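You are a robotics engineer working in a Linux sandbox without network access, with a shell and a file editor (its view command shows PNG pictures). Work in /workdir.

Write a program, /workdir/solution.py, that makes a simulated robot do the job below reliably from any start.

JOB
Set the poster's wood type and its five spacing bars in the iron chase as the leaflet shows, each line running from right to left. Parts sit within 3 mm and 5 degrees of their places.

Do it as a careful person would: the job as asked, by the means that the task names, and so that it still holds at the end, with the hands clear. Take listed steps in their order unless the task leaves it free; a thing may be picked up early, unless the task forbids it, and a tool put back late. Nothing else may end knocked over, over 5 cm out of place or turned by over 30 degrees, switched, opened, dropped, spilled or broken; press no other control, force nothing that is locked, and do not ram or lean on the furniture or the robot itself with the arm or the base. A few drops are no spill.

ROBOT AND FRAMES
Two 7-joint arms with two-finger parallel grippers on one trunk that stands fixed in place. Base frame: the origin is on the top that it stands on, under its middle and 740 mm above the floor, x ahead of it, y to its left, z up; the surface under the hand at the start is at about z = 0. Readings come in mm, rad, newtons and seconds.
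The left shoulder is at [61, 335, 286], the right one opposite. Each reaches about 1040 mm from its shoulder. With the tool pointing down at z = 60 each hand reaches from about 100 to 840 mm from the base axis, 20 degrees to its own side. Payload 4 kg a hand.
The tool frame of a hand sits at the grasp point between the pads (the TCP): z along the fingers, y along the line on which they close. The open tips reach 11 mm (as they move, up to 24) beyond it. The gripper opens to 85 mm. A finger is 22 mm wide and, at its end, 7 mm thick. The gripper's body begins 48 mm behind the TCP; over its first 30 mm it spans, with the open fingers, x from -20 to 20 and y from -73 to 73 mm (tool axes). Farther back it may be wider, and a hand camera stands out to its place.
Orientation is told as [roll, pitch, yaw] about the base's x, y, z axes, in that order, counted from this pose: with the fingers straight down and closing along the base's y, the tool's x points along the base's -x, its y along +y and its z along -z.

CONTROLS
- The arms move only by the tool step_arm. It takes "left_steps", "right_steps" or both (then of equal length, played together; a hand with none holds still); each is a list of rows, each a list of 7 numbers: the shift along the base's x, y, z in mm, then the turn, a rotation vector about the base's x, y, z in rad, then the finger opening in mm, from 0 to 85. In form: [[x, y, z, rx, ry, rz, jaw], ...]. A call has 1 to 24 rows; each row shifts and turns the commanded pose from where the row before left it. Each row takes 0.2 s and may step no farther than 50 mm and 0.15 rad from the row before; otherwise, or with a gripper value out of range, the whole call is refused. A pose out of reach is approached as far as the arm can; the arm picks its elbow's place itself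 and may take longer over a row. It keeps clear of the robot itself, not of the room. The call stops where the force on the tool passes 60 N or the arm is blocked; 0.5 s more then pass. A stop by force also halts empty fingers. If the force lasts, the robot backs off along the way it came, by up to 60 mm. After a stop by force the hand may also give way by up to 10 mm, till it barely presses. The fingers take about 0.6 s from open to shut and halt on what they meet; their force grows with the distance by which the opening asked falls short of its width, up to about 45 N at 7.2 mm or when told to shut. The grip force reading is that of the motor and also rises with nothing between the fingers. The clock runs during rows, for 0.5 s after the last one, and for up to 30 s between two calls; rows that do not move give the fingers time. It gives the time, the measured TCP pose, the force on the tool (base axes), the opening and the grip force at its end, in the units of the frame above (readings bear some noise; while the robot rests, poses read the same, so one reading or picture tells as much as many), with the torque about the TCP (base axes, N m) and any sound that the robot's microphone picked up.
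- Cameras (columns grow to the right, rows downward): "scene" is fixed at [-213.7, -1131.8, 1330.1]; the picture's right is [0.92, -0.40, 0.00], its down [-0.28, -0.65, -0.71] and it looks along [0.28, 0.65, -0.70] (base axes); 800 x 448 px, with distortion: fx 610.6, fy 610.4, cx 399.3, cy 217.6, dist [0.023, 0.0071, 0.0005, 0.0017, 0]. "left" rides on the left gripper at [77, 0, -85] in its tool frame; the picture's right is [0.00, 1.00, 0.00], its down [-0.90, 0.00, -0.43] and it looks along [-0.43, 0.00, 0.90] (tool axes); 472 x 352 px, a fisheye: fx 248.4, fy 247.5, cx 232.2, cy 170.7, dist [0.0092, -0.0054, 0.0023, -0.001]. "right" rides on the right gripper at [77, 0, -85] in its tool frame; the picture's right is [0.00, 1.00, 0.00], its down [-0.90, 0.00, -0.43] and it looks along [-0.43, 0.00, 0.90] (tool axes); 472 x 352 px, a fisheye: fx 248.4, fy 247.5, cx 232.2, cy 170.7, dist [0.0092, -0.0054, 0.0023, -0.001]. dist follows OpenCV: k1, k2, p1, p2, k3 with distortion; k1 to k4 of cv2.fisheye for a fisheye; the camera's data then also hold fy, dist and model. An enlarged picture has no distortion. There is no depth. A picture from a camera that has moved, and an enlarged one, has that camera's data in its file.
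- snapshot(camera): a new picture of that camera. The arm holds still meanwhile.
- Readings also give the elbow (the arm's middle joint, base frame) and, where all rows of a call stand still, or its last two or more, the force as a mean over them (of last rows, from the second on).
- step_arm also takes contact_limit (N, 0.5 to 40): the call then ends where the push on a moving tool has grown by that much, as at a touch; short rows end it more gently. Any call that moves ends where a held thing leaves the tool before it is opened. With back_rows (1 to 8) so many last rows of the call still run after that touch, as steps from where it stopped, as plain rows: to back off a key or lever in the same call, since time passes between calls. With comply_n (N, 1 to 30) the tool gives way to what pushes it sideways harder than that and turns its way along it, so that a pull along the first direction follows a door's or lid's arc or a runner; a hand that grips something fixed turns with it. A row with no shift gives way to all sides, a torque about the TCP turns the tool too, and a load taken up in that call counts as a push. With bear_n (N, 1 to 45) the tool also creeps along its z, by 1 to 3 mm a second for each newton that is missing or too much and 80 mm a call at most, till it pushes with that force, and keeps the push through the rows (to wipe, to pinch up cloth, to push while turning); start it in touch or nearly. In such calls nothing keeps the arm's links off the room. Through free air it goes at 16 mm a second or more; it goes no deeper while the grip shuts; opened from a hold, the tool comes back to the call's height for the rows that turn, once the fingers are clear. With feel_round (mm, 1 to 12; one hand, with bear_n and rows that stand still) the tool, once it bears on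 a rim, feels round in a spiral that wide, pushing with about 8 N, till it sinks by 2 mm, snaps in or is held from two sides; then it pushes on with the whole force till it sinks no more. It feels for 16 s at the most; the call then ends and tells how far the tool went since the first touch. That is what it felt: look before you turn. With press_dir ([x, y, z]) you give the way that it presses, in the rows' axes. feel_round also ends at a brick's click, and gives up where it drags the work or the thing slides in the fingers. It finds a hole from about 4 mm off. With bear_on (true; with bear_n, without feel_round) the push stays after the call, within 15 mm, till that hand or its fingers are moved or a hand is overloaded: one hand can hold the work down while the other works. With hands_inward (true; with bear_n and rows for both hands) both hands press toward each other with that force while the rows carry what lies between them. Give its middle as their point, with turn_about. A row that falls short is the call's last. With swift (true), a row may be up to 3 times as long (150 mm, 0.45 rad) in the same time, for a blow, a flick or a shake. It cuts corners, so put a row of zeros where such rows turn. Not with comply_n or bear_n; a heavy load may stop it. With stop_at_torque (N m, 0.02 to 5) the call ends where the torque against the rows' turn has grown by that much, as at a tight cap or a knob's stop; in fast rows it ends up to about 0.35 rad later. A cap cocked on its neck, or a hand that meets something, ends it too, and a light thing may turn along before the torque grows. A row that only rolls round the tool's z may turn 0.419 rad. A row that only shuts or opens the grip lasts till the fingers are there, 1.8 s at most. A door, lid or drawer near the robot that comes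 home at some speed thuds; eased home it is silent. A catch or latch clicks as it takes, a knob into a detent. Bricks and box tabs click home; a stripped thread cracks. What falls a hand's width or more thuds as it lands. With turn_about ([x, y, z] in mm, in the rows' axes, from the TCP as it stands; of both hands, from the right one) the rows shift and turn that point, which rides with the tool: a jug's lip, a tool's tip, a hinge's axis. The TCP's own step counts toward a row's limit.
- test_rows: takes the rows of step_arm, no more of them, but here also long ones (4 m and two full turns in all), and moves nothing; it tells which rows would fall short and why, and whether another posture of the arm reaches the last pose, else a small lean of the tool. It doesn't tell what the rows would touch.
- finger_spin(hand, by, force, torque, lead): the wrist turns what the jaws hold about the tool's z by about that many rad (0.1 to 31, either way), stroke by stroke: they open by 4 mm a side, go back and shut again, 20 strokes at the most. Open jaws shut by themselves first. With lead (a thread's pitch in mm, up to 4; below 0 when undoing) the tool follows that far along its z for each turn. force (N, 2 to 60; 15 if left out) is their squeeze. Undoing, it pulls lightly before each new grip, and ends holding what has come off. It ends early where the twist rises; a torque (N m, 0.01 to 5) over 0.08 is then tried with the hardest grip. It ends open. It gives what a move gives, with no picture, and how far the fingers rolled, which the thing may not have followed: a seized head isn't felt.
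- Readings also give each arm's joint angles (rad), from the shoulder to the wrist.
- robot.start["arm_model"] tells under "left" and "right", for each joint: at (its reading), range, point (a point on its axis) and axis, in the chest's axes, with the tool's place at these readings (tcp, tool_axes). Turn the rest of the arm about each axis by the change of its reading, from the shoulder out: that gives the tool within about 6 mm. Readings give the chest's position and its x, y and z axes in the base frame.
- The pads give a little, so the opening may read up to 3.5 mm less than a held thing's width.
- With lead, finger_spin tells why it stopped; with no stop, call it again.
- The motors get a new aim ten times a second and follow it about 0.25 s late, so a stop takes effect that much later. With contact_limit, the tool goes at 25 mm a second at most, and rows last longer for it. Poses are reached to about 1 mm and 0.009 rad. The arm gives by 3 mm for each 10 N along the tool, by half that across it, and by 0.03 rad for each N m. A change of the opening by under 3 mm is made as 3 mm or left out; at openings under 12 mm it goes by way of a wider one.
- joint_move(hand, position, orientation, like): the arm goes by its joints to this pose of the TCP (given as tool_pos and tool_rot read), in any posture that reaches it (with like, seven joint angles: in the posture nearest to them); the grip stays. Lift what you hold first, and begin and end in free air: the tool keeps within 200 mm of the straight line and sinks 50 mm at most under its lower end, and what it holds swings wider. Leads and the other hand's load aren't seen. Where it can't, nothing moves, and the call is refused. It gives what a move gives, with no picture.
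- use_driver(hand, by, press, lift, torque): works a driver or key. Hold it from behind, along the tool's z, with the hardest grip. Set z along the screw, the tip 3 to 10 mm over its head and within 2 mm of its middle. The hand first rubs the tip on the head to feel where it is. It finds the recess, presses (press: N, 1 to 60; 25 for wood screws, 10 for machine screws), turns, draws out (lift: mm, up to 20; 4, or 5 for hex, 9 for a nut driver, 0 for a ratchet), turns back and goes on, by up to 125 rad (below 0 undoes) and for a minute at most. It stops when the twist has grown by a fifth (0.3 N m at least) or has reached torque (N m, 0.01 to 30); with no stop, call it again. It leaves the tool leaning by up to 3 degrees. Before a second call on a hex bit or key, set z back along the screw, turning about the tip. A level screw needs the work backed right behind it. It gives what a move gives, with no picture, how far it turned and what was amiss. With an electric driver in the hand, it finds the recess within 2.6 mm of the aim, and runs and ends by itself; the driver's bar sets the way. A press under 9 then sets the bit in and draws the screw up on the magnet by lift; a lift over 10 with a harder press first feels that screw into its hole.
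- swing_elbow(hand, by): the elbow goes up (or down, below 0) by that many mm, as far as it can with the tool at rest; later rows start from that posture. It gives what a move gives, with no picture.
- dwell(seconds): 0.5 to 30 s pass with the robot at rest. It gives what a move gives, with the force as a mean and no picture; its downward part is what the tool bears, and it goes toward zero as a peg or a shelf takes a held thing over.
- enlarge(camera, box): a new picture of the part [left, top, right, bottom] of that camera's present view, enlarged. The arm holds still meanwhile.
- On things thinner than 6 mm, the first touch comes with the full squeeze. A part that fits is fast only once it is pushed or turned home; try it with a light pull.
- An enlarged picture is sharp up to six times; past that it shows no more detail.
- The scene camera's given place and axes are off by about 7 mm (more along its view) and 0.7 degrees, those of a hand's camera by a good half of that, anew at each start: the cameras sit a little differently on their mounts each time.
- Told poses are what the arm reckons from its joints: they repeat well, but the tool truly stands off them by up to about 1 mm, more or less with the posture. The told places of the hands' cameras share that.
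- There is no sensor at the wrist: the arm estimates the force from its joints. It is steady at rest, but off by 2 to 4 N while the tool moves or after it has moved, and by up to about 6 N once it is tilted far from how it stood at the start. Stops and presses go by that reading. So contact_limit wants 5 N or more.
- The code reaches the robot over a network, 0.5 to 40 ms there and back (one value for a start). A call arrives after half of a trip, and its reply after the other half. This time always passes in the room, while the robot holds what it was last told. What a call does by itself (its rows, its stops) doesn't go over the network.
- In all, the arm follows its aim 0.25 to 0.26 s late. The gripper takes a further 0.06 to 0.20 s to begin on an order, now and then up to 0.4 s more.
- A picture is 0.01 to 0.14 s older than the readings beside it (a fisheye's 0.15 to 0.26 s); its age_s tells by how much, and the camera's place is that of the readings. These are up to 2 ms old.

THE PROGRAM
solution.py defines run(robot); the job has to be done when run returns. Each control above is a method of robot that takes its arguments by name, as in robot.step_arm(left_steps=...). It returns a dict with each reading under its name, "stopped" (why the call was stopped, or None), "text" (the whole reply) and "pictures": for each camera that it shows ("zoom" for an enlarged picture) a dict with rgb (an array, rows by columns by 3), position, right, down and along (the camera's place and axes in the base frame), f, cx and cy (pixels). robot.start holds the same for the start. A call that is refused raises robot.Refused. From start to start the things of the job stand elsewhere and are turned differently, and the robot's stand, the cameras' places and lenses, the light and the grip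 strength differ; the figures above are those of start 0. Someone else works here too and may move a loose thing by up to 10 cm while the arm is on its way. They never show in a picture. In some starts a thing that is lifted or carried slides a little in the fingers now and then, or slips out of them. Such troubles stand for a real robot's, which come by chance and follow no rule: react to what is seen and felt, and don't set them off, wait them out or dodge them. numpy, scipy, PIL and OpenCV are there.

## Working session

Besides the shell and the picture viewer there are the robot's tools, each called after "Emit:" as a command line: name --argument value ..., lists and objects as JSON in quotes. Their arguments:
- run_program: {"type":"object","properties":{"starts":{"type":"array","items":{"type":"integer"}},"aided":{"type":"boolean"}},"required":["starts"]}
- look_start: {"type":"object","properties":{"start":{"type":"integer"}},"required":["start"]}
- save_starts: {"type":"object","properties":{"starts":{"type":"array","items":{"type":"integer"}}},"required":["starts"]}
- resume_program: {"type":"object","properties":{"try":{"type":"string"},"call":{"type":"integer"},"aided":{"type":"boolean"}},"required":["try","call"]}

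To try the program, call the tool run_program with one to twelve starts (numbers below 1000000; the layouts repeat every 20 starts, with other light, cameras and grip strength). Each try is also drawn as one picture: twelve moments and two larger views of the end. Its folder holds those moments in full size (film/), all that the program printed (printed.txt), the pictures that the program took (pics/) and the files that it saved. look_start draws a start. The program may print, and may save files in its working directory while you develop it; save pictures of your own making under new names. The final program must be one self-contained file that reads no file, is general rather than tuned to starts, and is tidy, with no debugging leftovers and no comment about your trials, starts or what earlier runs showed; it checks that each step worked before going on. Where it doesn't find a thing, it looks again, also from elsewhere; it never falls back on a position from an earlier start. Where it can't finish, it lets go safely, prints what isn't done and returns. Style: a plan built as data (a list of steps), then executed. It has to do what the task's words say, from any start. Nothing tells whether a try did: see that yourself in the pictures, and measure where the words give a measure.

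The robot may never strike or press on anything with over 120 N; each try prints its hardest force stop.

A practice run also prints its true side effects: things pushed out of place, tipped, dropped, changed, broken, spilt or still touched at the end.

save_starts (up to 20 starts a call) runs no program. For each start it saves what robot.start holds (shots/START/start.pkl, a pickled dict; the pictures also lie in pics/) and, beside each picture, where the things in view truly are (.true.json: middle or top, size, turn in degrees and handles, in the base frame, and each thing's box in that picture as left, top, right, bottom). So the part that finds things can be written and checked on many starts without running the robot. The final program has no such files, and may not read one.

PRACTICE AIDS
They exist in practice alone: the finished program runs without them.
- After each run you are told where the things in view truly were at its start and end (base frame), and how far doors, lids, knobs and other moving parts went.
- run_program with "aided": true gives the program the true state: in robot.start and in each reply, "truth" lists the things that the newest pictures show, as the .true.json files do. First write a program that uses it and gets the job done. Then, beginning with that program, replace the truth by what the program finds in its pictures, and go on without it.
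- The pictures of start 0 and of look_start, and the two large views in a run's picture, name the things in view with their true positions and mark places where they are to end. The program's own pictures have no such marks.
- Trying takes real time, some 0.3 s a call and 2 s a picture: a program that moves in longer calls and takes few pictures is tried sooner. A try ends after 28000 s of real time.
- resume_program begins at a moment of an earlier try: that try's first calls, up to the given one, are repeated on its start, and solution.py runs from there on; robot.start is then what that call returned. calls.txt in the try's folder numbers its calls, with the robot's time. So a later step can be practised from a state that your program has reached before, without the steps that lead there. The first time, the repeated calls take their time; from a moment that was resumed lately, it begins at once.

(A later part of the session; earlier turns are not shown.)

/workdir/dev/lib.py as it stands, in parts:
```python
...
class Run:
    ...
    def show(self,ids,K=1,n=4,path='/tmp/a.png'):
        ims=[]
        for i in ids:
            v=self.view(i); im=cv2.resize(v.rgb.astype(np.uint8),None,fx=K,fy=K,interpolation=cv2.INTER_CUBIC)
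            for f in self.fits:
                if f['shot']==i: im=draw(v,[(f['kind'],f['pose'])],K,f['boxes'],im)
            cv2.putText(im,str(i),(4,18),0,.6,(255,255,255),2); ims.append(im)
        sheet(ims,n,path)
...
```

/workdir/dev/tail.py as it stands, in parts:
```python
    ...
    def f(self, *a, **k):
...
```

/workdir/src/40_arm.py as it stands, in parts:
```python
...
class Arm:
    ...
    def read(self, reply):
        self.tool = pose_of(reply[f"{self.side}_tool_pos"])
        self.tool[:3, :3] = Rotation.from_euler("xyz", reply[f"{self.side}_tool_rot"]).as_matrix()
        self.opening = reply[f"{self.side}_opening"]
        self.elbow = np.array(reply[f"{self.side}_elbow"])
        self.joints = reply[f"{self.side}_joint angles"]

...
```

```bash
cd /workdir; cat dev/tail.py; cat dev/lib.py; cat dev/log.sh; ls runs; nproc; free -g
```

```text
# ---- development logging
import pickle, traceback, time as _time
_LOG = open("dev.txt", "w")
_SHOTS, _FITS = [], []
def _say(*a):
    print(*a, file=_LOG, flush=True)
def _p(T):
    return "[%.1f %.1f %.1f | %.1f %.1f %.1f]" % (*T[:3, 3], *np.degrees(turn_of(T)))
_CLK = [0.0, 0]
_fit0 = fit_part
def fit_part(view, kind, guess, spread, boxes=(), search=None, **kw):
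    import sys
    f = _fit0(view, kind, guess, spread, boxes, search, **kw)
    fr = sys._getframe(1)
    while fr.f_code.co_name in ("fit_loose", "<listcomp>"): fr = fr.f_back
    who = fr.f_code.co_name
    if who not in ("find_parts", "find_chase", "find_tumbled") and not who.startswith("<"):
        _FITS.append(dict(who=who, kind=kind, guess=guess, spread=spread, boxes=list(boxes), pose=f.pose, q=f.quality, shot=len(_SHOTS) - 1, cam=view.pose, riders=kw.get('riders', ()), call=_CLK[1]))
        if who != "inspect" or f.quality < 0.75:
            _say("   fit", who, kind, "shot", len(_SHOTS) - 1, "q%.2f" % f.quality, _p(inverse(guess) @ f.pose))
    return f
_send0, _shoot0 = Arm.send, Arm.shoot
def _send(self, rows, **o):
    r = _send0(self, rows, **o); _CLK[0] = r["clock"]; _CLK[1] += 1
    F = np.array(r[self.side + "_ft_force"])
    if r["stopped"] or np.linalg.norm(F) > 5:
        _say("   send", _CLK[1], self.side, _p(self.tool), "F", F, "open", self.opening, (r["stopped"] or "")[:110])
    extra = [l for l in r["text"].splitlines() if not l.startswith(("left_", "right_", "clock", "chest", "stopped", "left joints", "right joints"))]
    if extra: _say("   text", _CLK[1], extra)
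    return r
def _shoot(self, points=None):
    s = _shoot0(self, points); _CLK[1] += 1
    _SHOTS.append(dict(side=self.side, picture={k: v for k, v in s.picture.items() if k != "rgb"}, tool=s.tool, opening=s.opening, mount=self.mount, call=_CLK[1], elbow=self.elbow))
    return s
Arm.send, Arm.shoot = _send, _shoot
def _wrap(name):
    f0 = getattr(Job, name)
    def f(self, *a, **k):
        def d(x):
            return x.side if isinstance(x, Arm) else f"{x.kind}{_p(x.pose)}" if isinstance(x, Part) else f"{x.arm.side}{_p(x.hold)}" if isinstance(x, Grip) else _p(x) if isinstance(x, np.ndarray) and x.shape == (4, 4) else str(x)[:60]
        if name != "list_parts": _say(f"t={_CLK[0]:.0f} c={_CLK[1]}", name, *[d(x) for x in a])
        try:
            r = f0(self, *a, **k)
        except Trouble as e:
            _say("   TROUBLE", name, e); raise
        if name == "inspect":
            _say("   set:", " ".join("%s(%.1f,%.1f,%.1f)" % (s.kind[0] if len(s.kind) > 1 else s.kind, p[0, 3] - s.x, p[1, 3] - s.y, np.degrees(wrap(yaw_of(p), np.pi))) for s, p in self.placed.items()), "elbow", a[0].elbow)
        if name == "list_parts":
            _say("   parts", len(self.loose), " ".join("%s(%.0f,%.0f,%.0f,%.0f)" % (p.kind, *p.pose[:3, 3], np.degrees(yaw_of(p.pose))) for p in self.loose))
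        if name == "calibrate":
            _say("   mount", _p(a[0].mount), "chase", _p(self.chase))
        if name == "seat":
            s = a[0]; _say("   seat", _p(inverse(self.slot(s)) @ self.placed[s]))
        return r
    setattr(Job, name, f)
for _n in ("calibrate", "list_parts", "survey", "work_on", "take", "put_down", "inspect", "seat", "push_home", "recover", "correct", "turn_over", "lift_out"):
    if hasattr(Job, _n): _wrap(_n)
_run0 = run
def run(robot):
    t0 = _time.time()
    try:
        _run0(robot)
    except Exception:
        _say(traceback.format_exc()); print(traceback.format_exc()[-400:])
    _say("END t=%.0f calls=%d real=%.0f" % (_CLK[0], _CLK[1], _time.time() - t0))
    pickle.dump(dict(shots=_SHOTS, fits=_FITS), open("dev.pkl", "wb"))
import pickle, json, sys, glob, os
for f in sorted(x[:-3] for x in os.listdir('/workdir/src') if x.endswith('.py')): exec(compile(open(f'/workdir/src/{f}.py').read(),f,'exec'))
np.set_printoptions(suppress=True,precision=2,linewidth=170)
def told(p):
    T=np.eye(4); T[:3,:3]=Rotation.from_matrix(np.array([p['right'],p['down'],p['along']]).T).as_matrix(); T[:3,3]=p['position']; return T
def toolpose(l):
    T=np.eye(4); T[:3,:3]=Rotation.from_euler('xyz',l['rot']).as_matrix(); T[:3,3]=l['pos']; return T
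def draw(view,items,K=2,boxes=(),im=None):
    if im is None: im=cv2.resize(view.rgb.astype(np.uint8),None,fx=K,fy=K,interpolation=cv2.INTER_CUBIC)
    for kind,pose in items:
        P,_,_,S=model_edges(kind,carry(inverse(pose),view.eye)); W=carry(pose,P); k=view.shows(W,boxes)
        for u,s in zip(view.project(W[k]),S[k]):
            cv2.circle(im,tuple((((u+.5)*K-.5)*16).astype(int).tolist()),14,[(0,255,0),(0,255,255),(255,0,255),(0,80,255),(255,255,0)][s],-1,cv2.LINE_AA,4)
    return im
def sheet(ims,n,path='/tmp/a.png'):
    h=max(i.shape[0] for i in ims); w=max(i.shape[1] for i in ims)
    out=np.zeros((h*((len(ims)+n-1)//n),w*n,3),np.uint8)
    for k,i in enumerate(ims): out[k//n*h:k//n*h+i.shape[0],k%n*w:k%n*w+i.shape[1]]=i
    cv2.imwrite(path,out[...,::-1])
class Run:
    def __init__(self,d):
        self.d=d if os.path.isdir(d) else glob.glob(f'/workdir/runs/{d}*')[0]
        D=pickle.load(open(self.d+'/dev.pkl','rb')); self.shots,self.fits=D['shots'],D['fits']
        self.files=[f for f in sorted(glob.glob(self.d+'/pics/*.png'),key=lambda f:int(os.path.basename(f).split('_')[0])) if not os.path.basename(f).startswith('000')]
    def view(self,i,mount=None):
        s=self.shots[i]; p=dict(s['picture']); p['rgb']=cv2.imread(self.files[i])[...,::-1]
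        return View(p,s['tool']@(s['mount'] if mount is None else mount),gripper_boxes(s['tool'],s['opening']))
    def mount(self,side): return [s['mount'] for s in self.shots if s['side']==side][-1]
    def show(self,ids,K=1,n=4,path='/tmp/a.png'):
        ims=[]
        for i in ids:
            v=self.view(i); im=cv2.resize(v.rgb.astype(np.uint8),None,fx=K,fy=K,interpolation=cv2.INTER_CUBIC)
            for f in self.fits:
                if f['shot']==i: im=draw(v,[(f['kind'],f['pose'])],K,f['boxes'],im)
            cv2.putText(im,str(i),(4,18),0,.6,(255,255,255),2); ims.append(im)
        sheet(ims,n,path)
TRUE=[("short bar",285,296),("short bar",285,-152),("long bar",385,128),("long bar",433,128),("long bar",180,-272),("L",250,-217),("A",250,-285),("V",250,-353),("O",327,-217),("T",327,-285),("R",327,-353),("E",404,-217),("I",404,-285),("R",250,363),("E",250,431),("E",327,363),("T",327,431),("U",404,363),("!",404,431)]
def best_views(views,k,g,n=1): return [best_view(views,k,g)]
def survey_views(R,n=6): return [R.view(i,R.mount(R.shots[i]['side'])) for i in range(n)]
#!/bin/bash
# compact log: dev/log.sh RUNPREFIX [grep pattern]
f=$(ls -d /workdir/runs/$1*|head -1)/dev.txt
sed 's/stopped in row.*/STOP/; s/ elbow.*//; s/-0\.0 /0 /g; s/ 0\.0 / 0 /g; s/fit //' $f | grep -E "${2:-.}" | cut -c1-${3:-170}
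002_start1
003_start2
004_start2
005_start2
006_start2
007_start0
007_start2
008_start2
009_start2
010_start1
010_start3
010_start4
010_start5
010_start6
010_start7
010_start8
010_start9
011_start2
012_start2
013_start2
014_start2
015_start2
016_start2
017_start2
017_start4
2
               total        used        free      shared  buff/cache   available
Mem:               3           0           3           0           0           3
Swap:              0           0           0
```

```bash
cd /workdir; ./dev/log.sh 017_start2 | tail -60 | cut -c1-220
```

```text
t=481 c=286 recover
t=484 c=288 survey
t=508 c=303 inspect right
   fit_chase chase shot 69 q1.00 [0.1 0.4 0.1 | 0.1 0 0.1]
   set: s(0.6,-0.0,0.1) s(0.0,0.2,-0.0) l(-0.0,0.3,-0.0) l(0.3,-0.2,0.0) A(0.6,0.2,-0.1) T(0.6,0.4,0.1) E(0.7,-0.2,0.3) L(0.8,0.3,0.3)
   parts 11 U(405,363,12,-90) T(327,-286,12,-89) E(250,431,12,-90) I(405,-285,12,90) O(328,-217,12,90) V(250,-353,11,-90) E(405,-217,12,-90) R(327,-353,12,-90) R(250,362,
t=514 c=306 work_on I at (-29, 31)
t=514 c=306 take I[404.7 -285.4 12.0 | 0 0.0 -90.0] right[-4.7 0 36.9 | 0 0.0 0.0]
   take I shot 70 q1.00 [0.2 -0.3 0.2 | 0 -0.1 -0.0]
   look_in_hand I shot 71 q0.98 [0.0 0.4 0.2 | 0 -0.6 0.0]
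   fit_chase chase shot 72 q1.00 [0.1 -0.2 0 | 0 0 0.0]
t=543 c=319 seat I at (-29, 31) right[-4.5 -0.2 36.5 | -0.1 0.5 0.1] [260.5 127.9 12.2 | 0 0.0 -90.0] [291.0 160.1 55.5 | 0.3 0.5 -89.8]
   seat [1.6 0.2 1.7 | 0 0 -0.0]
t=546 c=322 inspect right
   fit_chase chase shot 73 q1.00 [-0.2 0.1 0 | 0 0.1 0.0]
   set: s(0.5,-0.0,0.1) s(-0.0,0.2,-0.0) l(-0.0,0.4,-0.0) l(0.2,-0.2,-0.0) A(0.6,0.3,-0.1) T(0.7,0.4,0.1) E(0.8,-0.2,0.3) L(1.0,0.4,0.3) I(0.8,-0.0,-0.2)
t=550 c=325 work_on E at (-50, 31)
t=550 c=325 take E[404.9 -217.2 11.7 | 0 0 -89.8] right[0.0 0 36.9 | 0 0.0 0.0]
   take E shot 74 q0.96 [-0.1 -0.5 0.7 | 0 0 -0.1]
   look_in_hand E shot 75 q0.73 [0.4 0 0.3 | -0.2 0.1 0.1]
   fit_chase chase shot 76 q1.00 [0.1 -0.4 0 | 0 0.0 0.0]
t=567 c=338 seat E at (-50, 31) right[0.0 -0.2 37.2 | -0.1 0.1 -0.3] [260.2 127.9 12.1 | 0 0 -90.0] [290.7 176.7 55.4 | 0 0.1 -90.3]
   seat [1.1 0.1 0.6 | 0.1 -0.2 -0.0]
t=570 c=341 inspect right
   fit_chase chase shot 77 q1.00 [-0.1 0.5 0.3 | 0.1 0 -0.0]
   set: s(0.5,-0.0,0.0) s(-0.0,0.2,-0.0) l(-0.1,0.4,-0.0) l(0.2,-0.2,-0.0) A(0.6,0.2,-0.1) T(0.7,0.4,0.1) E(0.7,-0.1,0.0) L(1.0,0.4,0.3) I(0.9,0.1,0.0) E(0.1,-0.0,-0.8)
t=573 c=344 work_on R at (-78, 31)
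t=573 c=344 take R[327.2 -353.2 11.7 | 0 0 -89.9] right[0.0 0 36.9 | 0 0.0 0.0]
   take R shot 78 q0.93 [0.3 0 0.6 | 0 -0.1 -0.1]
   look_in_hand R shot 79 q0.86 [-0.9 0.7 0.4 | -0.1 -0.5 0.1]
   fit_chase chase shot 80 q1.00 [0.3 -0.5 -0.2 | 0 0 0.0]
t=594 c=360 seat R at (-78, 31) right[0.2 -0.4 36.5 | 0.5 0.7 0.3] [260.1 127.7 12.2 | 0 0.0 -90.0] [290.5 205.0 55.4 | 0.9 0.2 -89.7]
   seat [-0.1 0.4 2.3 | 0.2 0.1 -0.1]
t=597 c=363 inspect right
   fit_chase chase shot 81 q1.00 [-0.1 0.3 0.1 | 0 0 -0.0]
   set: s(0.5,-0.0,0.0) s(0.1,0.2,-0.1) l(0.0,0.4,-0.0) l(0.3,-0.2,0.0) A(0.6,0.3,-0.0) T(0.6,0.4,0.3) E(0.7,-0.2,0.1) L(0.9,0.5,0.5) I(1.0,0.1,-0.1) E(0.7,0.1,-0.0) R(0.
t=600 c=366 work_on long bar at (0, 0)
t=600 c=366 take long bar[180.1 -272.1 12.1 | 0 0 -90.1] left[0.0 0 31.3 | 0 0.0 180.0]
   take long bar shot 82 q0.98 [0.2 -0.4 0.5 | 0 0.0 -0.0]
   take long bar shot 82 q0.29 [0.6 -0.4 0.2 | 0 0 -0.0]
   take long bar shot 82 q0.01 [0 -0.4 0.2 | 0 0.0 -0.0]
   look_in_hand long bar shot 83 q1.00 [-0.1 0.6 1.3 | 0 -0.2 -0.0]
   fit_chase chase shot 84 q1.00 [0.1 -0.2 -0.2 | 0 0 -0.1]
t=632 c=380 seat long bar at (0, 0) left[0.8 -0.1 29.6 | 0 0.2 179.8] [260.2 127.8 12.1 | 0 0 -90.1] [243.1 126.7 45.7 | 0.2 0.1 89.7]
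   send 381 left [243.0 126.8 48.7 | 0 0.2 89.8] F [ 0.3 -0.5 -1.6] open 16.0 STOP
   seat [0.3 -17.1 2.0 | 0 -0.1 0.1]
t=636 c=383 push_home long bar at (0, 0) left
   TROUBLE push_home the left arm didn't get there: it fell short
   TROUBLE work_on the left arm didn't get there: it fell short
t=644 c=387 recover
t=647 c=389 survey
t=674 c=405 inspect right
   fit_chase chase shot 91 q1.00 [-0.1 0.2 0 | 0 0 0.0]
   inspect long bar shot 91 q0.14 [0.9 0.3 0 | 0 0 -1.6]
   set: s(0.5,-0.1,0.2) s(0.1,0.2,0.0) l(0.0,0.4,-0.0) l(0.2,-0.2,0.0) A(0.5,0.6,-0.0) T(0.5,0.4,0.2) E(0.5,0.4,0.3) L(0.8,0.4,0.3) I(1.0,0.5,-0.5) E(0.6,0.4,0.1) R(0.2,0
   parts 7 !(405,430,12,-90) R(250,363,11,-90) T(327,-285,11,-90) E(250,430,11,-90) O(328,-217,12,90) V(250,-353,11,-90) U(404,363,12,-90)
t=678 c=408 work_on long bar at (0, 0)
   TROUBLE work_on no long bar is in view
t=678 c=408 recover
END t=705 calls=414 real=679
```

```bash
cd /workdir; ls runs/017_start2 runs/017_start2/film; sed -n 372,400p runs/017_start2/calls.txt | cut -c1-330; python3 -c "
exec(open('dev/lib.py').read())
R=Run('017_start2'); R.show([83,84,91],2,2)"
```

```text
runs/017_start2:
calls.txt
dev.pkl
dev.txt
film
film.png
pics
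printed.txt
solution.py

runs/017_start2/film:
00_0s.png
01_25s.png
02_54s.png
03_81s.png
04_121s.png
05_160s.png
06_222s.png
07_277s.png
08_356s.png
09_442s.png
10_588s.png
11_705s.png
372 589.1 s step_arm
373 589.8 s step_arm
374 590.5 s step_arm
375 592.7 s step_arm
376 593.8 s step_arm
377 594.9 s step_arm
378 596.0 s step_arm
379 597.0 s step_arm
380 598.9 s step_arm
381 600.2 s step_arm
382 600.2 s enlarge
383 604.4 s step_arm
384 607.7 s step_arm
385 609.3 s swing_elbow
386 612.6 s step_arm
387 617.6 s step_arm
388 619.8 s swing_elbow
389 619.8 s enlarge
390 620.8 s step_arm
391 622.3 s step_arm
392 623.7 s step_arm
393 624.8 s step_arm
394 628.1 s step_arm
395 628.1 s enlarge
396 628.2 s snapshot
397 629.1 s step_arm
398 632.4 s step_arm
399 633.9 s step_arm
400 635.2 s step_arm
```

View /tmp/a.png

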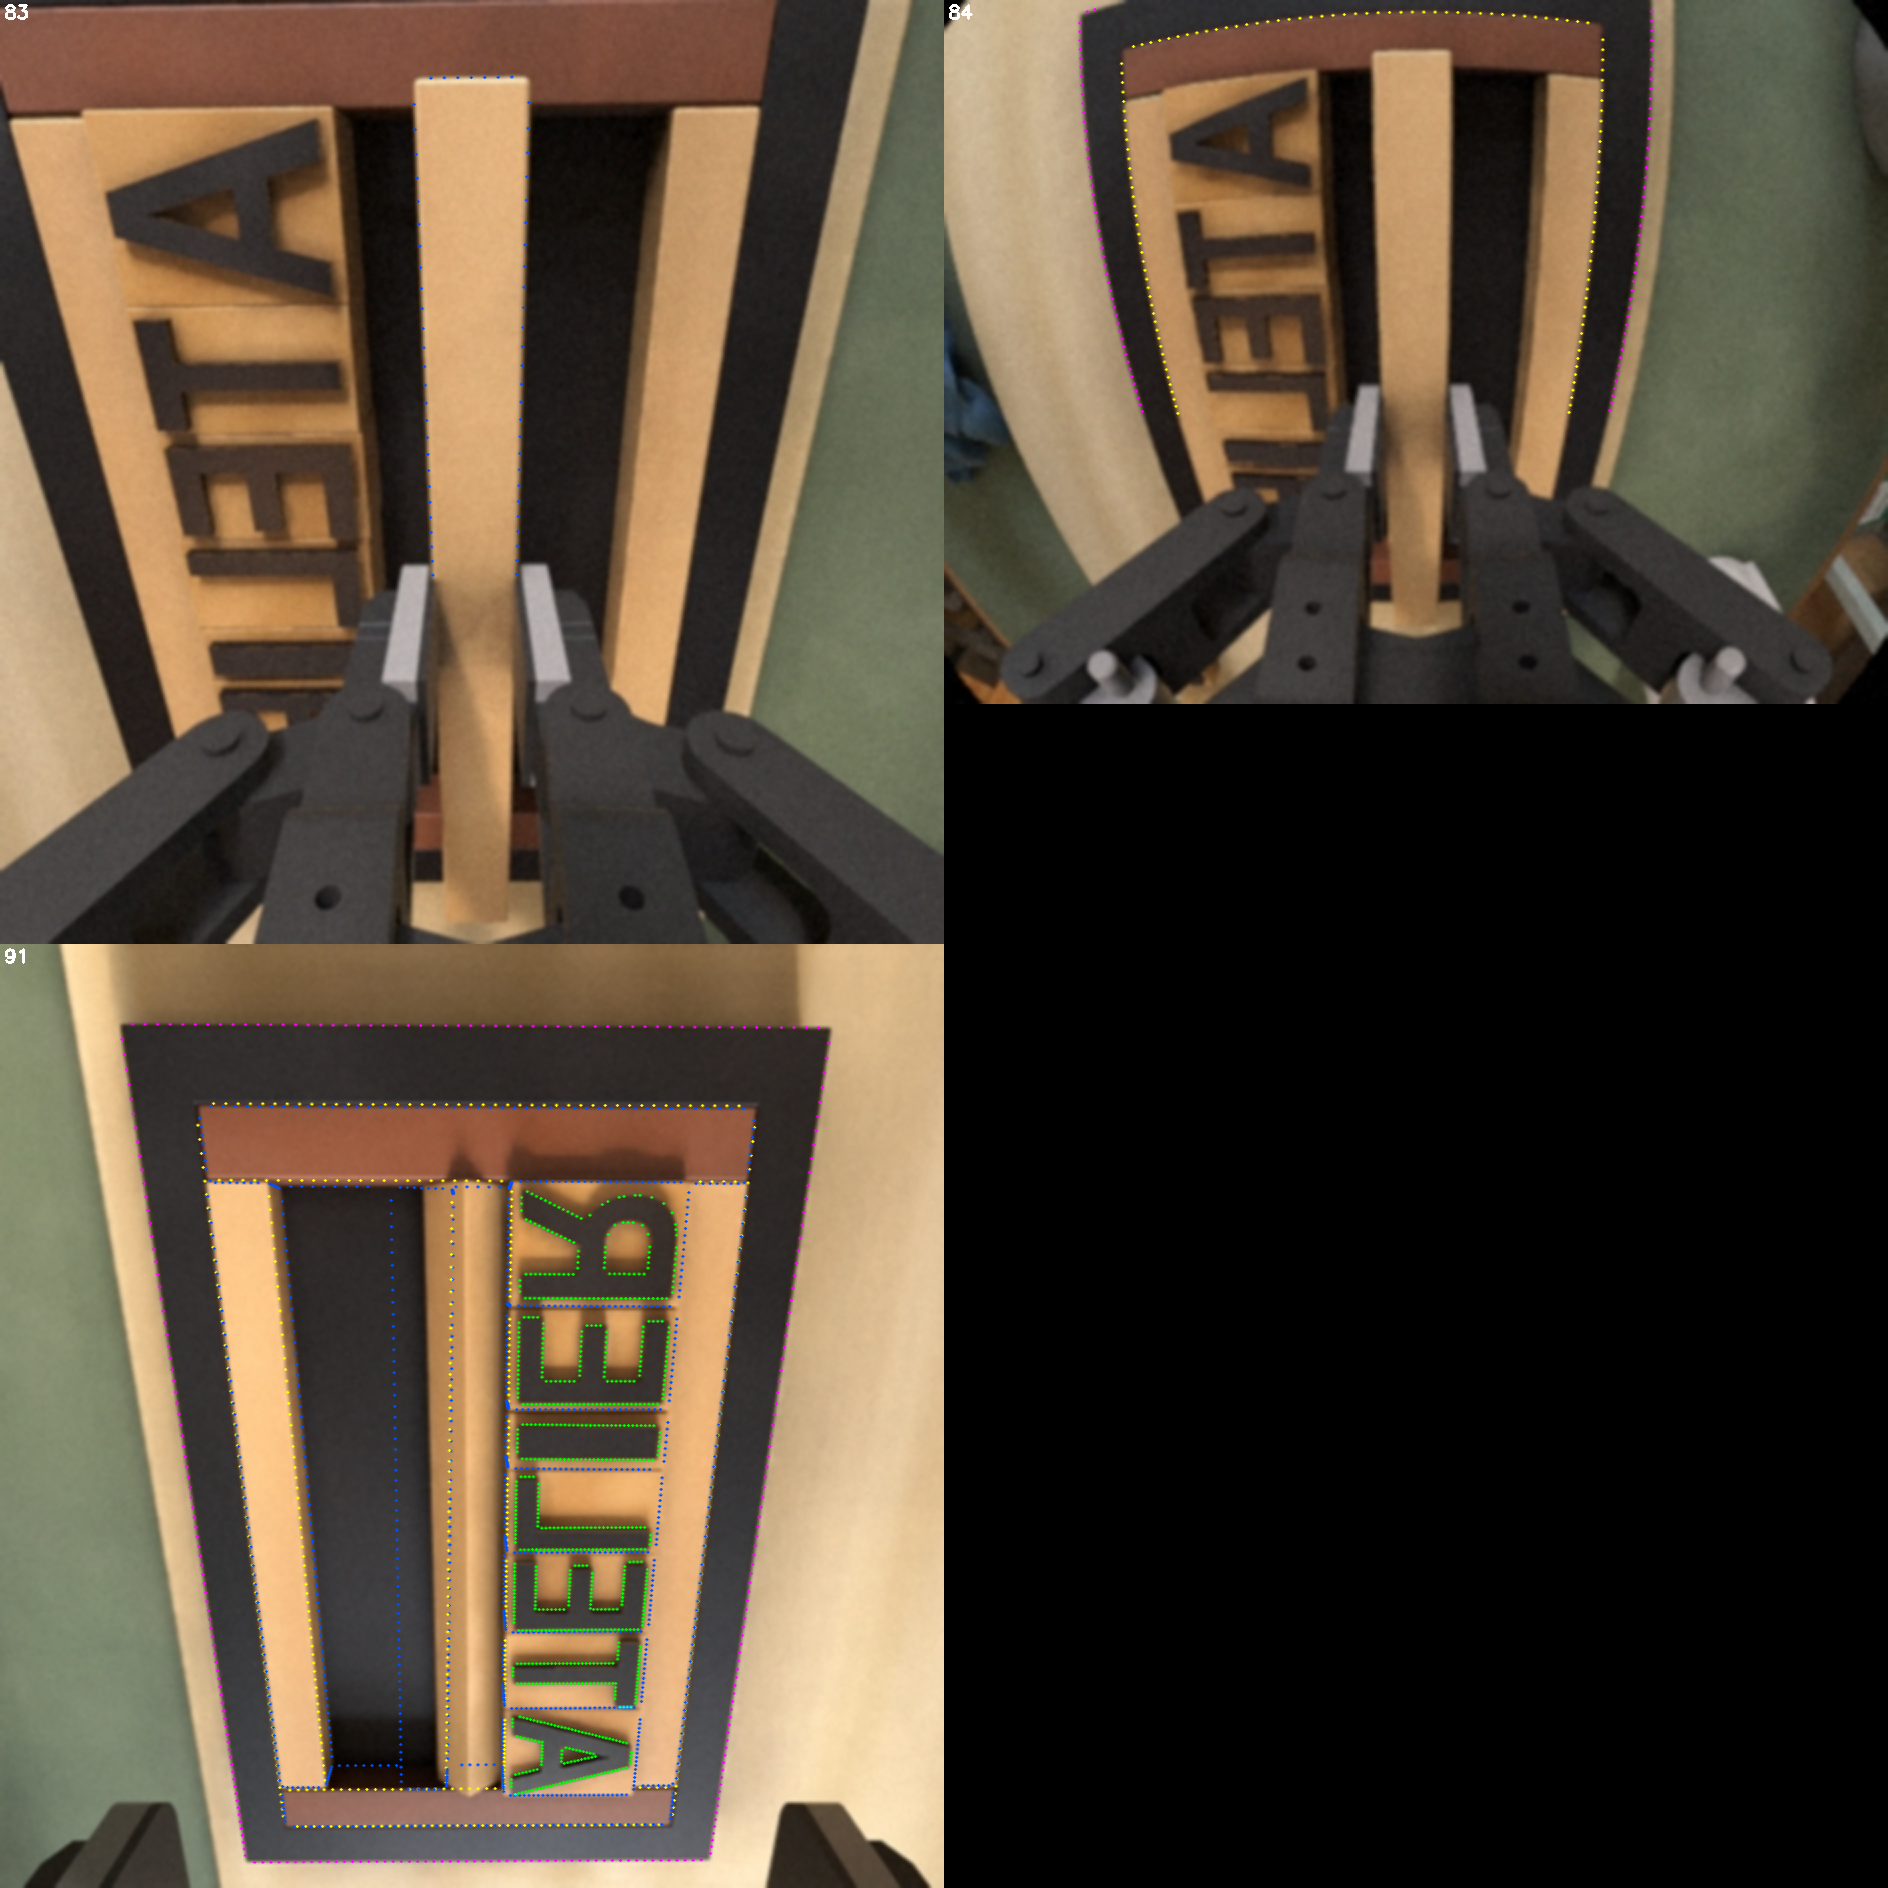

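```bash
cd /workdir; sed -n 398,410p runs/017_start2/calls.txt; cp solution.py /tmp/sol_dev_017.py; cat > solution.py <<'EOF'
import numpy as np
def run(robot):
    def say(tag, r):
        print(tag, r["left_tool_pos"], r["left_tool_rot"], r["left_ft_force"], r["left_opening"], r["stopped"], r["left_joint angles"])
    say("s", robot.start)
    robot.enlarge(camera="left", box=[130, 90, 340, 300])
    for i in range(7):
        r = robot.step_arm(left_steps=[[1.5,0,0,0,0,0,0]]*2 + [[0]*7], contact_limit=6)
        say(i, r)
        robot.enlarge(camera="left", box=[130, 90, 340, 300])
EOF
```

```text
398 632.4 s step_arm
399 633.9 s step_arm
400 635.2 s step_arm
401 636.3 s step_arm
402 637.5 s step_arm
403 638.2 s step_arm
404 639.7 s step_arm
405 643.6 s step_arm
406 645.2 s step_arm
407 647.1 s step_arm
408 652.4 s step_arm
409 654.0 s step_arm
410 654.0 s enlarge
```

Emit:
resume_program --try "017_start2" --call 404

```text
start 2: the program ran to its end; ended at 648 s after 15 calls; force stops 0; side effects: wj type bar2 is still touched; picture: runs/018_start2/film.png
truly, at the start (base frame, mm): iron type chase middle [260.0, 128.0, 23.0], turned -90.0 degrees; short spacing bar middle [285.0, 296.0, 20.0], turned -90.0 degrees; short spacing bar middle [285.0, -152.0, 20.0], turned -90.0 degrees; long spacing bar middle [385.0, 128.0, 20.0], turned -90.0 degrees; long spacing bar middle [433.0, 128.0, 20.0], turned -90.0 degrees; long spacing bar middle [180.0, -272.0, 20.0], turned -90.0 degrees; letter a block middle [250.0, -285.0, 24.0], turned -90.0 degrees; letter t block middle [327.0, 431.0, 24.0], turned -90.0 degrees; letter e block middle [327.0, 363.0, 24.0], turned -90.0 degrees; letter l block middle [250.0, -217.0, 24.0],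 turned -90.0 degrees; letter i block middle [404.0, -285.0, 24.0], turned -90.0 degrees; letter e block middle [250.0, 431.0, 24.0], turned -90.0 degrees; letter r block middle [250.0, 363.0, 24.0], turned -90.0 degrees; letter o block middle [327.0, -217.0, 24.0], turned -90.0 degrees; letter u block middle [404.0, 363.0, 24.0], turned -90.0 degrees; letter v block middle [250.0, -353.0, 24.0], turned -90.0 degrees
truly, at the end (base frame, mm): iron type chase middle [260.0, 128.0, 23.0], turned -90.0 degrees; short spacing bar middle [260.0, 228.0, 25.0], turned -90.0 degrees; short spacing bar middle [260.0, 27.0, 25.0], turned -90.0 degrees; long spacing bar middle [322.0, 128.0, 25.0], turned -90.0 degrees; long spacing bar middle [199.0, 128.0, 25.0], turned -90.0 degrees; long spacing bar middle [260.0, 128.0, 25.0], turned -90.0 degrees; letter a block middle [291.0, 52.0, 29.0], turned -90.0 degrees; letter t block middle [291.0, 83.0, 29.0], turned -90.0 degrees; letter e block middle [291.0, 109.0, 29.0], turned -90.0 degrees; letter l block middle [291.0, 135.0, 29.0], turned -90.0 degrees; letter i block middle [291.0, 156.0, 29.0], turned -90.0 degrees; letter e block middle [250.0, 431.0, 24.0], turned -90.0 degrees; letter r block middle [250.0, 363.0, 24.0], turned -90.0 degrees; letter o block middle [327.0, -217.0, 24.0], turned -90.0 degrees; letter u block middle [404.0, 363.0, 24.0], turned -90.0 degrees; letter v block middle [250.0, -353.0, 24.0], turned -90.0 degrees
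s [218.9, 127.4, 44.4] [-0.002, -0.003, 1.569] [0.6, -0.5, 0.6] 0.0 None [0.866, 0.473, -0.051, 2.454, 0.119, 0.22, 0.546]
0 [221.7, 126.8, 44.2] [0.0, -0.003, 1.569] [0.6, -0.6, 0.0] 0.0 None [0.857, 0.475, -0.052, 2.447, 0.12, 0.225, 0.552]
1 [224.8, 127.1, 44.2] [0.0, -0.003, 1.569] [0.5, -1.0, -0.1] 0.0 None [0.845, 0.476, -0.054, 2.44, 0.124, 0.229, 0.56]
2 [228.0, 127.1, 44.0] [0.0, -0.003, 1.569] [0.4, -1.4, 0.0] 0.0 None [0.834, 0.478, -0.056, 2.435, 0.126, 0.234, 0.565]
3 [230.8, 127.0, 44.0] [0.0, -0.003, 1.569] [0.0, -1.0, -0.3] 0.0 None [0.824, 0.48, -0.058, 2.429, 0.127, 0.237, 0.572]
4 [234.0, 127.0, 43.9] [0.0, -0.003, 1.569] [-0.3, -0.8, -0.4] 0.0 None [0.815, 0.482, -0.061, 2.424, 0.129, 0.241, 0.579]
5 [236.7, 127.4, 44.1] [0.0, -0.003, 1.569] [-0.3, -0.6, -0.5] 0.0 None [0.805, 0.483, -0.063, 2.417, 0.133, 0.246, 0.585]
6 [239.6, 127.4, 44.2] [0.0, -0.003, 1.569] [-0.2, -0.9, -0.4] 0.0 None [0.794, 0.485, -0.065, 2.412, 0.134, 0.25, 0.592]
```

```bash
cd /workdir; cat > solution.py <<'EOF'
import numpy as np
def run(robot):
    def say(tag, r):
        print(tag, r["left_tool_pos"], r["left_tool_rot"], r["left_ft_force"], r["left_opening"], r["stopped"])
    r = robot.step_arm(left_steps=[[1.5,0,0,0,0,0,0]]*17, contact_limit=6)
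    say("a", r)
    robot.enlarge(camera="left", box=[130, 90, 340, 300])
    r = robot.dwell(seconds=1); say("dw", r)
    for i in range(3):
        r = robot.step_arm(left_steps=[[1,0,0,0,0,0,0]] + [[0]*7], contact_limit=6)
        say(i, r)
    robot.enlarge(camera="left", box=[130, 90, 340, 300])
EOF
```

```text
(no output)
```

Emit:
resume_program --try "017_start2" --call 404

```text
start 2: the program ran to its end; ended at 648 s after 7 calls; force stops 0; side effects: wj type bar2 is still touched; picture: runs/019_start2/film.png
truly, at the start (base frame, mm): iron type chase middle [260.0, 128.0, 23.0], turned -90.0 degrees; short spacing bar middle [285.0, 296.0, 20.0], turned -90.0 degrees; short spacing bar middle [285.0, -152.0, 20.0], turned -90.0 degrees; long spacing bar middle [385.0, 128.0, 20.0], turned -90.0 degrees; long spacing bar middle [433.0, 128.0, 20.0], turned -90.0 degrees; long spacing bar middle [180.0, -272.0, 20.0], turned -90.0 degrees; letter a block middle [250.0, -285.0, 24.0], turned -90.0 degrees; letter t block middle [327.0, 431.0, 24.0], turned -90.0 degrees; letter e block middle [327.0, 363.0, 24.0], turned -90.0 degrees; letter l block middle [250.0, -217.0, 24.0], turned -90.0 degrees; letter i block middle [404.0, -285.0, 24.0], turned -90.0 degrees; letter e block middle [250.0, 431.0, 24.0], turned -90.0 degrees; letter r block middle [250.0, 363.0, 24.0], turned -90.0 degrees; letter o block middle [327.0, -217.0, 24.0], turned -90.0 degrees; letter u block middle [404.0, 363.0, 24.0], turned -90.0 degrees; letter v block middle [250.0, -353.0, 24.0], turned -90.0 degrees
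truly, at the end (base frame, mm): iron type chase middle [260.0, 128.0, 23.0], turned -90.0 degrees; short spacing bar middle [260.0, 228.0, 25.0], turned -90.0 degrees; short spacing bar middle [260.0, 27.0, 25.0], turned -90.0 degrees; long spacing bar middle [322.0, 128.0, 25.0], turned -90.0 degrees; long spacing bar middle [199.0, 128.0, 25.0], turned -90.0 degrees; long spacing bar middle [261.0, 128.0, 25.0], turned -90.0 degrees; letter a block middle [291.0, 53.0, 29.0], turned -90.0 degrees; letter t block middle [291.0, 83.0, 29.0], turned -90.0 degrees; letter e block middle [291.0, 110.0, 29.0], turned -90.0 degrees; letter l block middle [291.0, 135.0, 29.0], turned -90.0 degrees; letter i block middle [291.0, 156.0, 29.0], turned -90.0 degrees; letter e block middle [250.0, 431.0, 24.0], turned -90.0 degrees; letter r block middle [250.0, 363.0, 24.0], turned -90.0 degrees; letter o block middle [327.0, -217.0, 24.0], turned -90.0 degrees; letter v block middle [250.0, -353.0, 24.0], turned -90.0 degrees; letter e block middle [291.0, 177.0, 29.0], turned -90.0 degrees
a [240.1, 127.3, 44.3] [0.003, -0.005, 1.566] [-0.5, -0.8, -0.2] 0.0 stopped in row 17 (left hand): the force on the tool changed by as much as was asked; the commanded pose now lies on the row's line, as far along as the tool got
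dw [240.1, 127.3, 44.3] [0.003, -0.005, 1.566] [-0.4, -0.5, -0.5] 0.0 None
0 [240.2, 127.3, 44.3] [0.005, -0.005, 1.566] [-3.0, -1.2, 0.2] 0.0 None
1 [240.2, 127.4, 44.3] [0.005, -0.005, 1.564] [-3.9, -0.7, 0.2] 0.0 None
2 [240.3, 127.5, 44.3] [0.005, -0.002, 1.562] [-6.0, -2.0, 0.6] 0.0 None
```

```bash
cd /workdir
./dev/log.sh 017_start2 "TROUBLE|take |parts|send|text" 200 | head -60; cat runs/017_start2/printed.txt
```

```text
   send 26 right [260.7 127.1 38.8 | -0.1 -0.1 -89.9] F [ 0.7 -0.1  1.6] open 45.2 STOP
   send 39 left [260.2 128.1 38.8 | 0 0.2 -89.8] F [-0.7 -0.5  0.1] open 45.2 STOP
   parts 19 short bar(286,295,11,90) short bar(285,-152,11,90) E(404,-217,11,-90) T(327,431,12,-90) E(249,431,12,-90) E(326,363,12,-90) T(326,-286,11,-90) I(404,-286,12,90) L(249,-217,11,-90) R(327,-3
t=81 c=41 take short bar[285.4 -151.8 11.5 | 0 0.0 -90.0] right[0.0 0 31.3 | 0 0.0 -90.0]
   take short bar shot 14 q0.68 [0.6 -0.5 0.5 | 0 0 -0.2]
   take short bar shot 14 q0.00 [0.6 -1.2 -0.7 | 0 0 -0.1]
   take short bar shot 14 q0.01 [0.7 0 -0.7 | 0 0.0 -0.1]
   send 56 right [260.9 45.1 48.3 | 0.4 0.2 179.8] F [-3.  -0.6  4.2] open 16.0 
   send 62 right [260.5 48.0 43.8 | -0.2 -0.9 179.9] F [-0.9  5.7 -1.4] open 0 
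t=139 c=67 take short bar[285.5 295.3 11.2 | 0 0 -90.2] right[0.0 0 31.3 | 0 0.0 -90.0]
   take short bar shot 18 q0.62 [-0.7 -0.4 -0.8 | 0 0 0.2]
   take short bar shot 18 q0.01 [-0.7 -1.0 -0.7 | 0 0 0.2]
   take short bar shot 18 q0.06 [-0.9 -0.2 -0.7 | 0 0 0.2]
   TROUBLE take the short bar isn't where it was
   TROUBLE work_on the short bar isn't where it was
   parts 18 T(327,-285,12,-90) E(404,-217,12,-90) !(405,430,12,-90) short bar(285,295,12,90) R(250,363,11,-90) T(327,431,13,-90) V(250,-353,12,-90) A(250,-285,12,-90) R(327,-353,13,-90) E(250,431,11,-
t=173 c=90 take short bar[285.2 295.0 11.8 | 0 0 -89.9] right[0.0 0 31.3 | 0 0.0 -90.0]
   take short bar shot 26 q0.75 [-1.1 -0.1 0.2 | 0 0 -0.1]
   take short bar shot 26 q0.00 [-1.0 -1.6 -0.9 | 0 0 -0.2]
   take short bar shot 26 q0.00 [-1.2 0 -0.7 | 0 0 -0.1]
   send 112 right [260.9 208.0 44.4 | 0.2 0.4 179.8] F [-0.4 -0.7  1. ] open 0 STOP
t=228 c=117 take long bar[386.1 127.8 10.9 | 0 0 -89.7] left[0.0 0 31.3 | 0 0.0 0.0]
   take long bar shot 30 q0.92 [0.1 -1.0 -0.2 | 0 0.0 -0.3]
   take long bar shot 30 q0.01 [0.0 -0.9 -0.3 | 0 0.0 -0.3]
   take long bar shot 30 q0.00 [0 -1.0 -0.2 | 0 0.0 -0.2]
   send 132 left [304.7 128.4 47.1 | -0.3 0.1 -90.4] F [-0.2 -0.8  0.9] open 16.0 STOP
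t=268 c=143 take long bar[433.2 127.4 12.2 | 0 0 -90.0] left[0.0 0 31.3 | 0 0.0 0.0]
   take long bar shot 34 q0.91 [0.2 -0.2 -0.3 | 0 0 0.0]
   take long bar shot 34 q0.07 [-0.1 -0.2 -0.7 | 0 0 0.0]
   take long bar shot 34 q0.00 [0 -0.2 -0.6 | 0 0 0.0]
   send 149 left [432.5 127.0 82.7 | 0 -0.3 -90.1] F [ 1.5 -1.1  0.1] open 8.0 STOP
   TROUBLE take the part slipped out of the fingers
   TROUBLE work_on the part slipped out of the fingers
   parts 16 E(250,432,11,-90) R(250,363,12,-90) long bar(430,127,13,92) T(327,431,11,-90) T(327,-285,12,-90) I(404,-285,12,90) U(404,363,13,-90) L(250,-217,12,-90) E(327,363,12,-90) A(250,-285,11,-90)
t=306 c=169 take long bar[429.6 127.2 12.6 | 0 0 -88.2] left[0.0 0 31.3 | 0 0.0 0.0]
   take long bar shot 42 q0.93 [0.0 0.3 -0.4 | 0 0 0.1]
   take long bar shot 42 q0.05 [-0.1 0.3 -0.7 | 0 0 0.1]
   take long bar shot 42 q0.00 [0 0.3 -0.7 | 0 0 0.1]
   send 184 left [216.5 127.9 48.6 | -0.1 -0.2 -89.8] F [ 0.8 -1.   0.4] open 16.0 STOP
   send 190 left [218.8 127.6 44.2 | 0.1 -0.4 -90.1] F [ 2.4 -0.2 -0.1] open 0 STOP
t=358 c=195 take A[249.6 -285.0 11.4 | 0 0.0 -90.2] left[0.0 0 36.9 | 0 0.0 180.0]
   take A shot 46 q0.91 [-0.5 0.1 0.5 | 0 -0.1 -0.1]
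t=390 c=216 take T[326.9 431.5 11.0 | 0 0 -89.9] left[0.0 0 36.9 | 0 0.0 0.0]
   take T shot 50 q0.98 [1.2 0.4 1.0 | 0 0 -0.2]
t=417 c=238 take E[326.9 363.0 12.2 | 0 0 -89.6] left[0.0 0 36.9 | 0 0.0 0.0]
   take E shot 54 q0.94 [0.5 0.2 0.2 | 0 0 -0.4]
t=443 c=260 take L[250.1 -217.4 11.7 | 0 0 -89.7] left[-0.2 0 36.9 | 0 0.0 180.0]
   take L shot 58 q0.92 [-0.8 -0.3 -0.1 | 0 0 -0.3]
   send 278 left [290.9 135.2 56.4 | 0.1 -0.1 90.1] F [2.1 4.5 1.2] open 44.9 
t=478 c=284 take I[404.2 430.3 11.8 | 0 0.0 -89.8] left[-4.7 0 36.9 | 0 0.0 0.0]
   take I shot 62 q0.45 [1.4 -0.1 -0.2 | 0 0 1.8]
   TROUBLE take the I isn't where it was
   TROUBLE work_on the I isn't where it was
   parts 11 U(405,363,12,-90) T(327,-286,12,-89) E(250,431,12,-90) I(405,-285,12,90) O(328,-217,12,90) V(250,-353,11,-90) E(405,-217,12,-90) R(327,-353,12,-90) R(250,362,11,-90) !(405,431,12,-90) long
t=514 c=306 take I[404.7 -285.4 12.0 | 0 0.0 -90.0] right[-4.7 0 36.9 | 0 0.0 0.0]
   take I shot 70 q1.00 [0.2 -0.3 0.2 | 0 -0.1 -0.0]
t=550 c=325 take E[404.9 -217.2 11.7 | 0 0 -89.8] right[0.0 0 36.9 | 0 0.0 0.0]
   take E shot 74 q0.96 [-0.1 -0.5 0.7 | 0 0 -0.1]
t=573 c=344 take R[327.2 -353.2 11.7 | 0 0 -89.9] right[0.0 0 36.9 | 0 0.0 0.0]
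   take R shot 78 q0.93 [0.3 0 0.6 | 0 -0.1 -0.1]
the short bar isn't where it was
the part slipped out of the fingers
the I isn't where it was
the left arm didn't get there: it fell short
no long bar is in view
```

```bash
cd /workdir; python3 -c "
exec(open('dev/lib.py').read())
R=Run('017_start2'); R.fits=[f for f in R.fits if f['q']>0.3]; R.show([14,18,62,75],1.5,2)"
```

```text
(no output)
```

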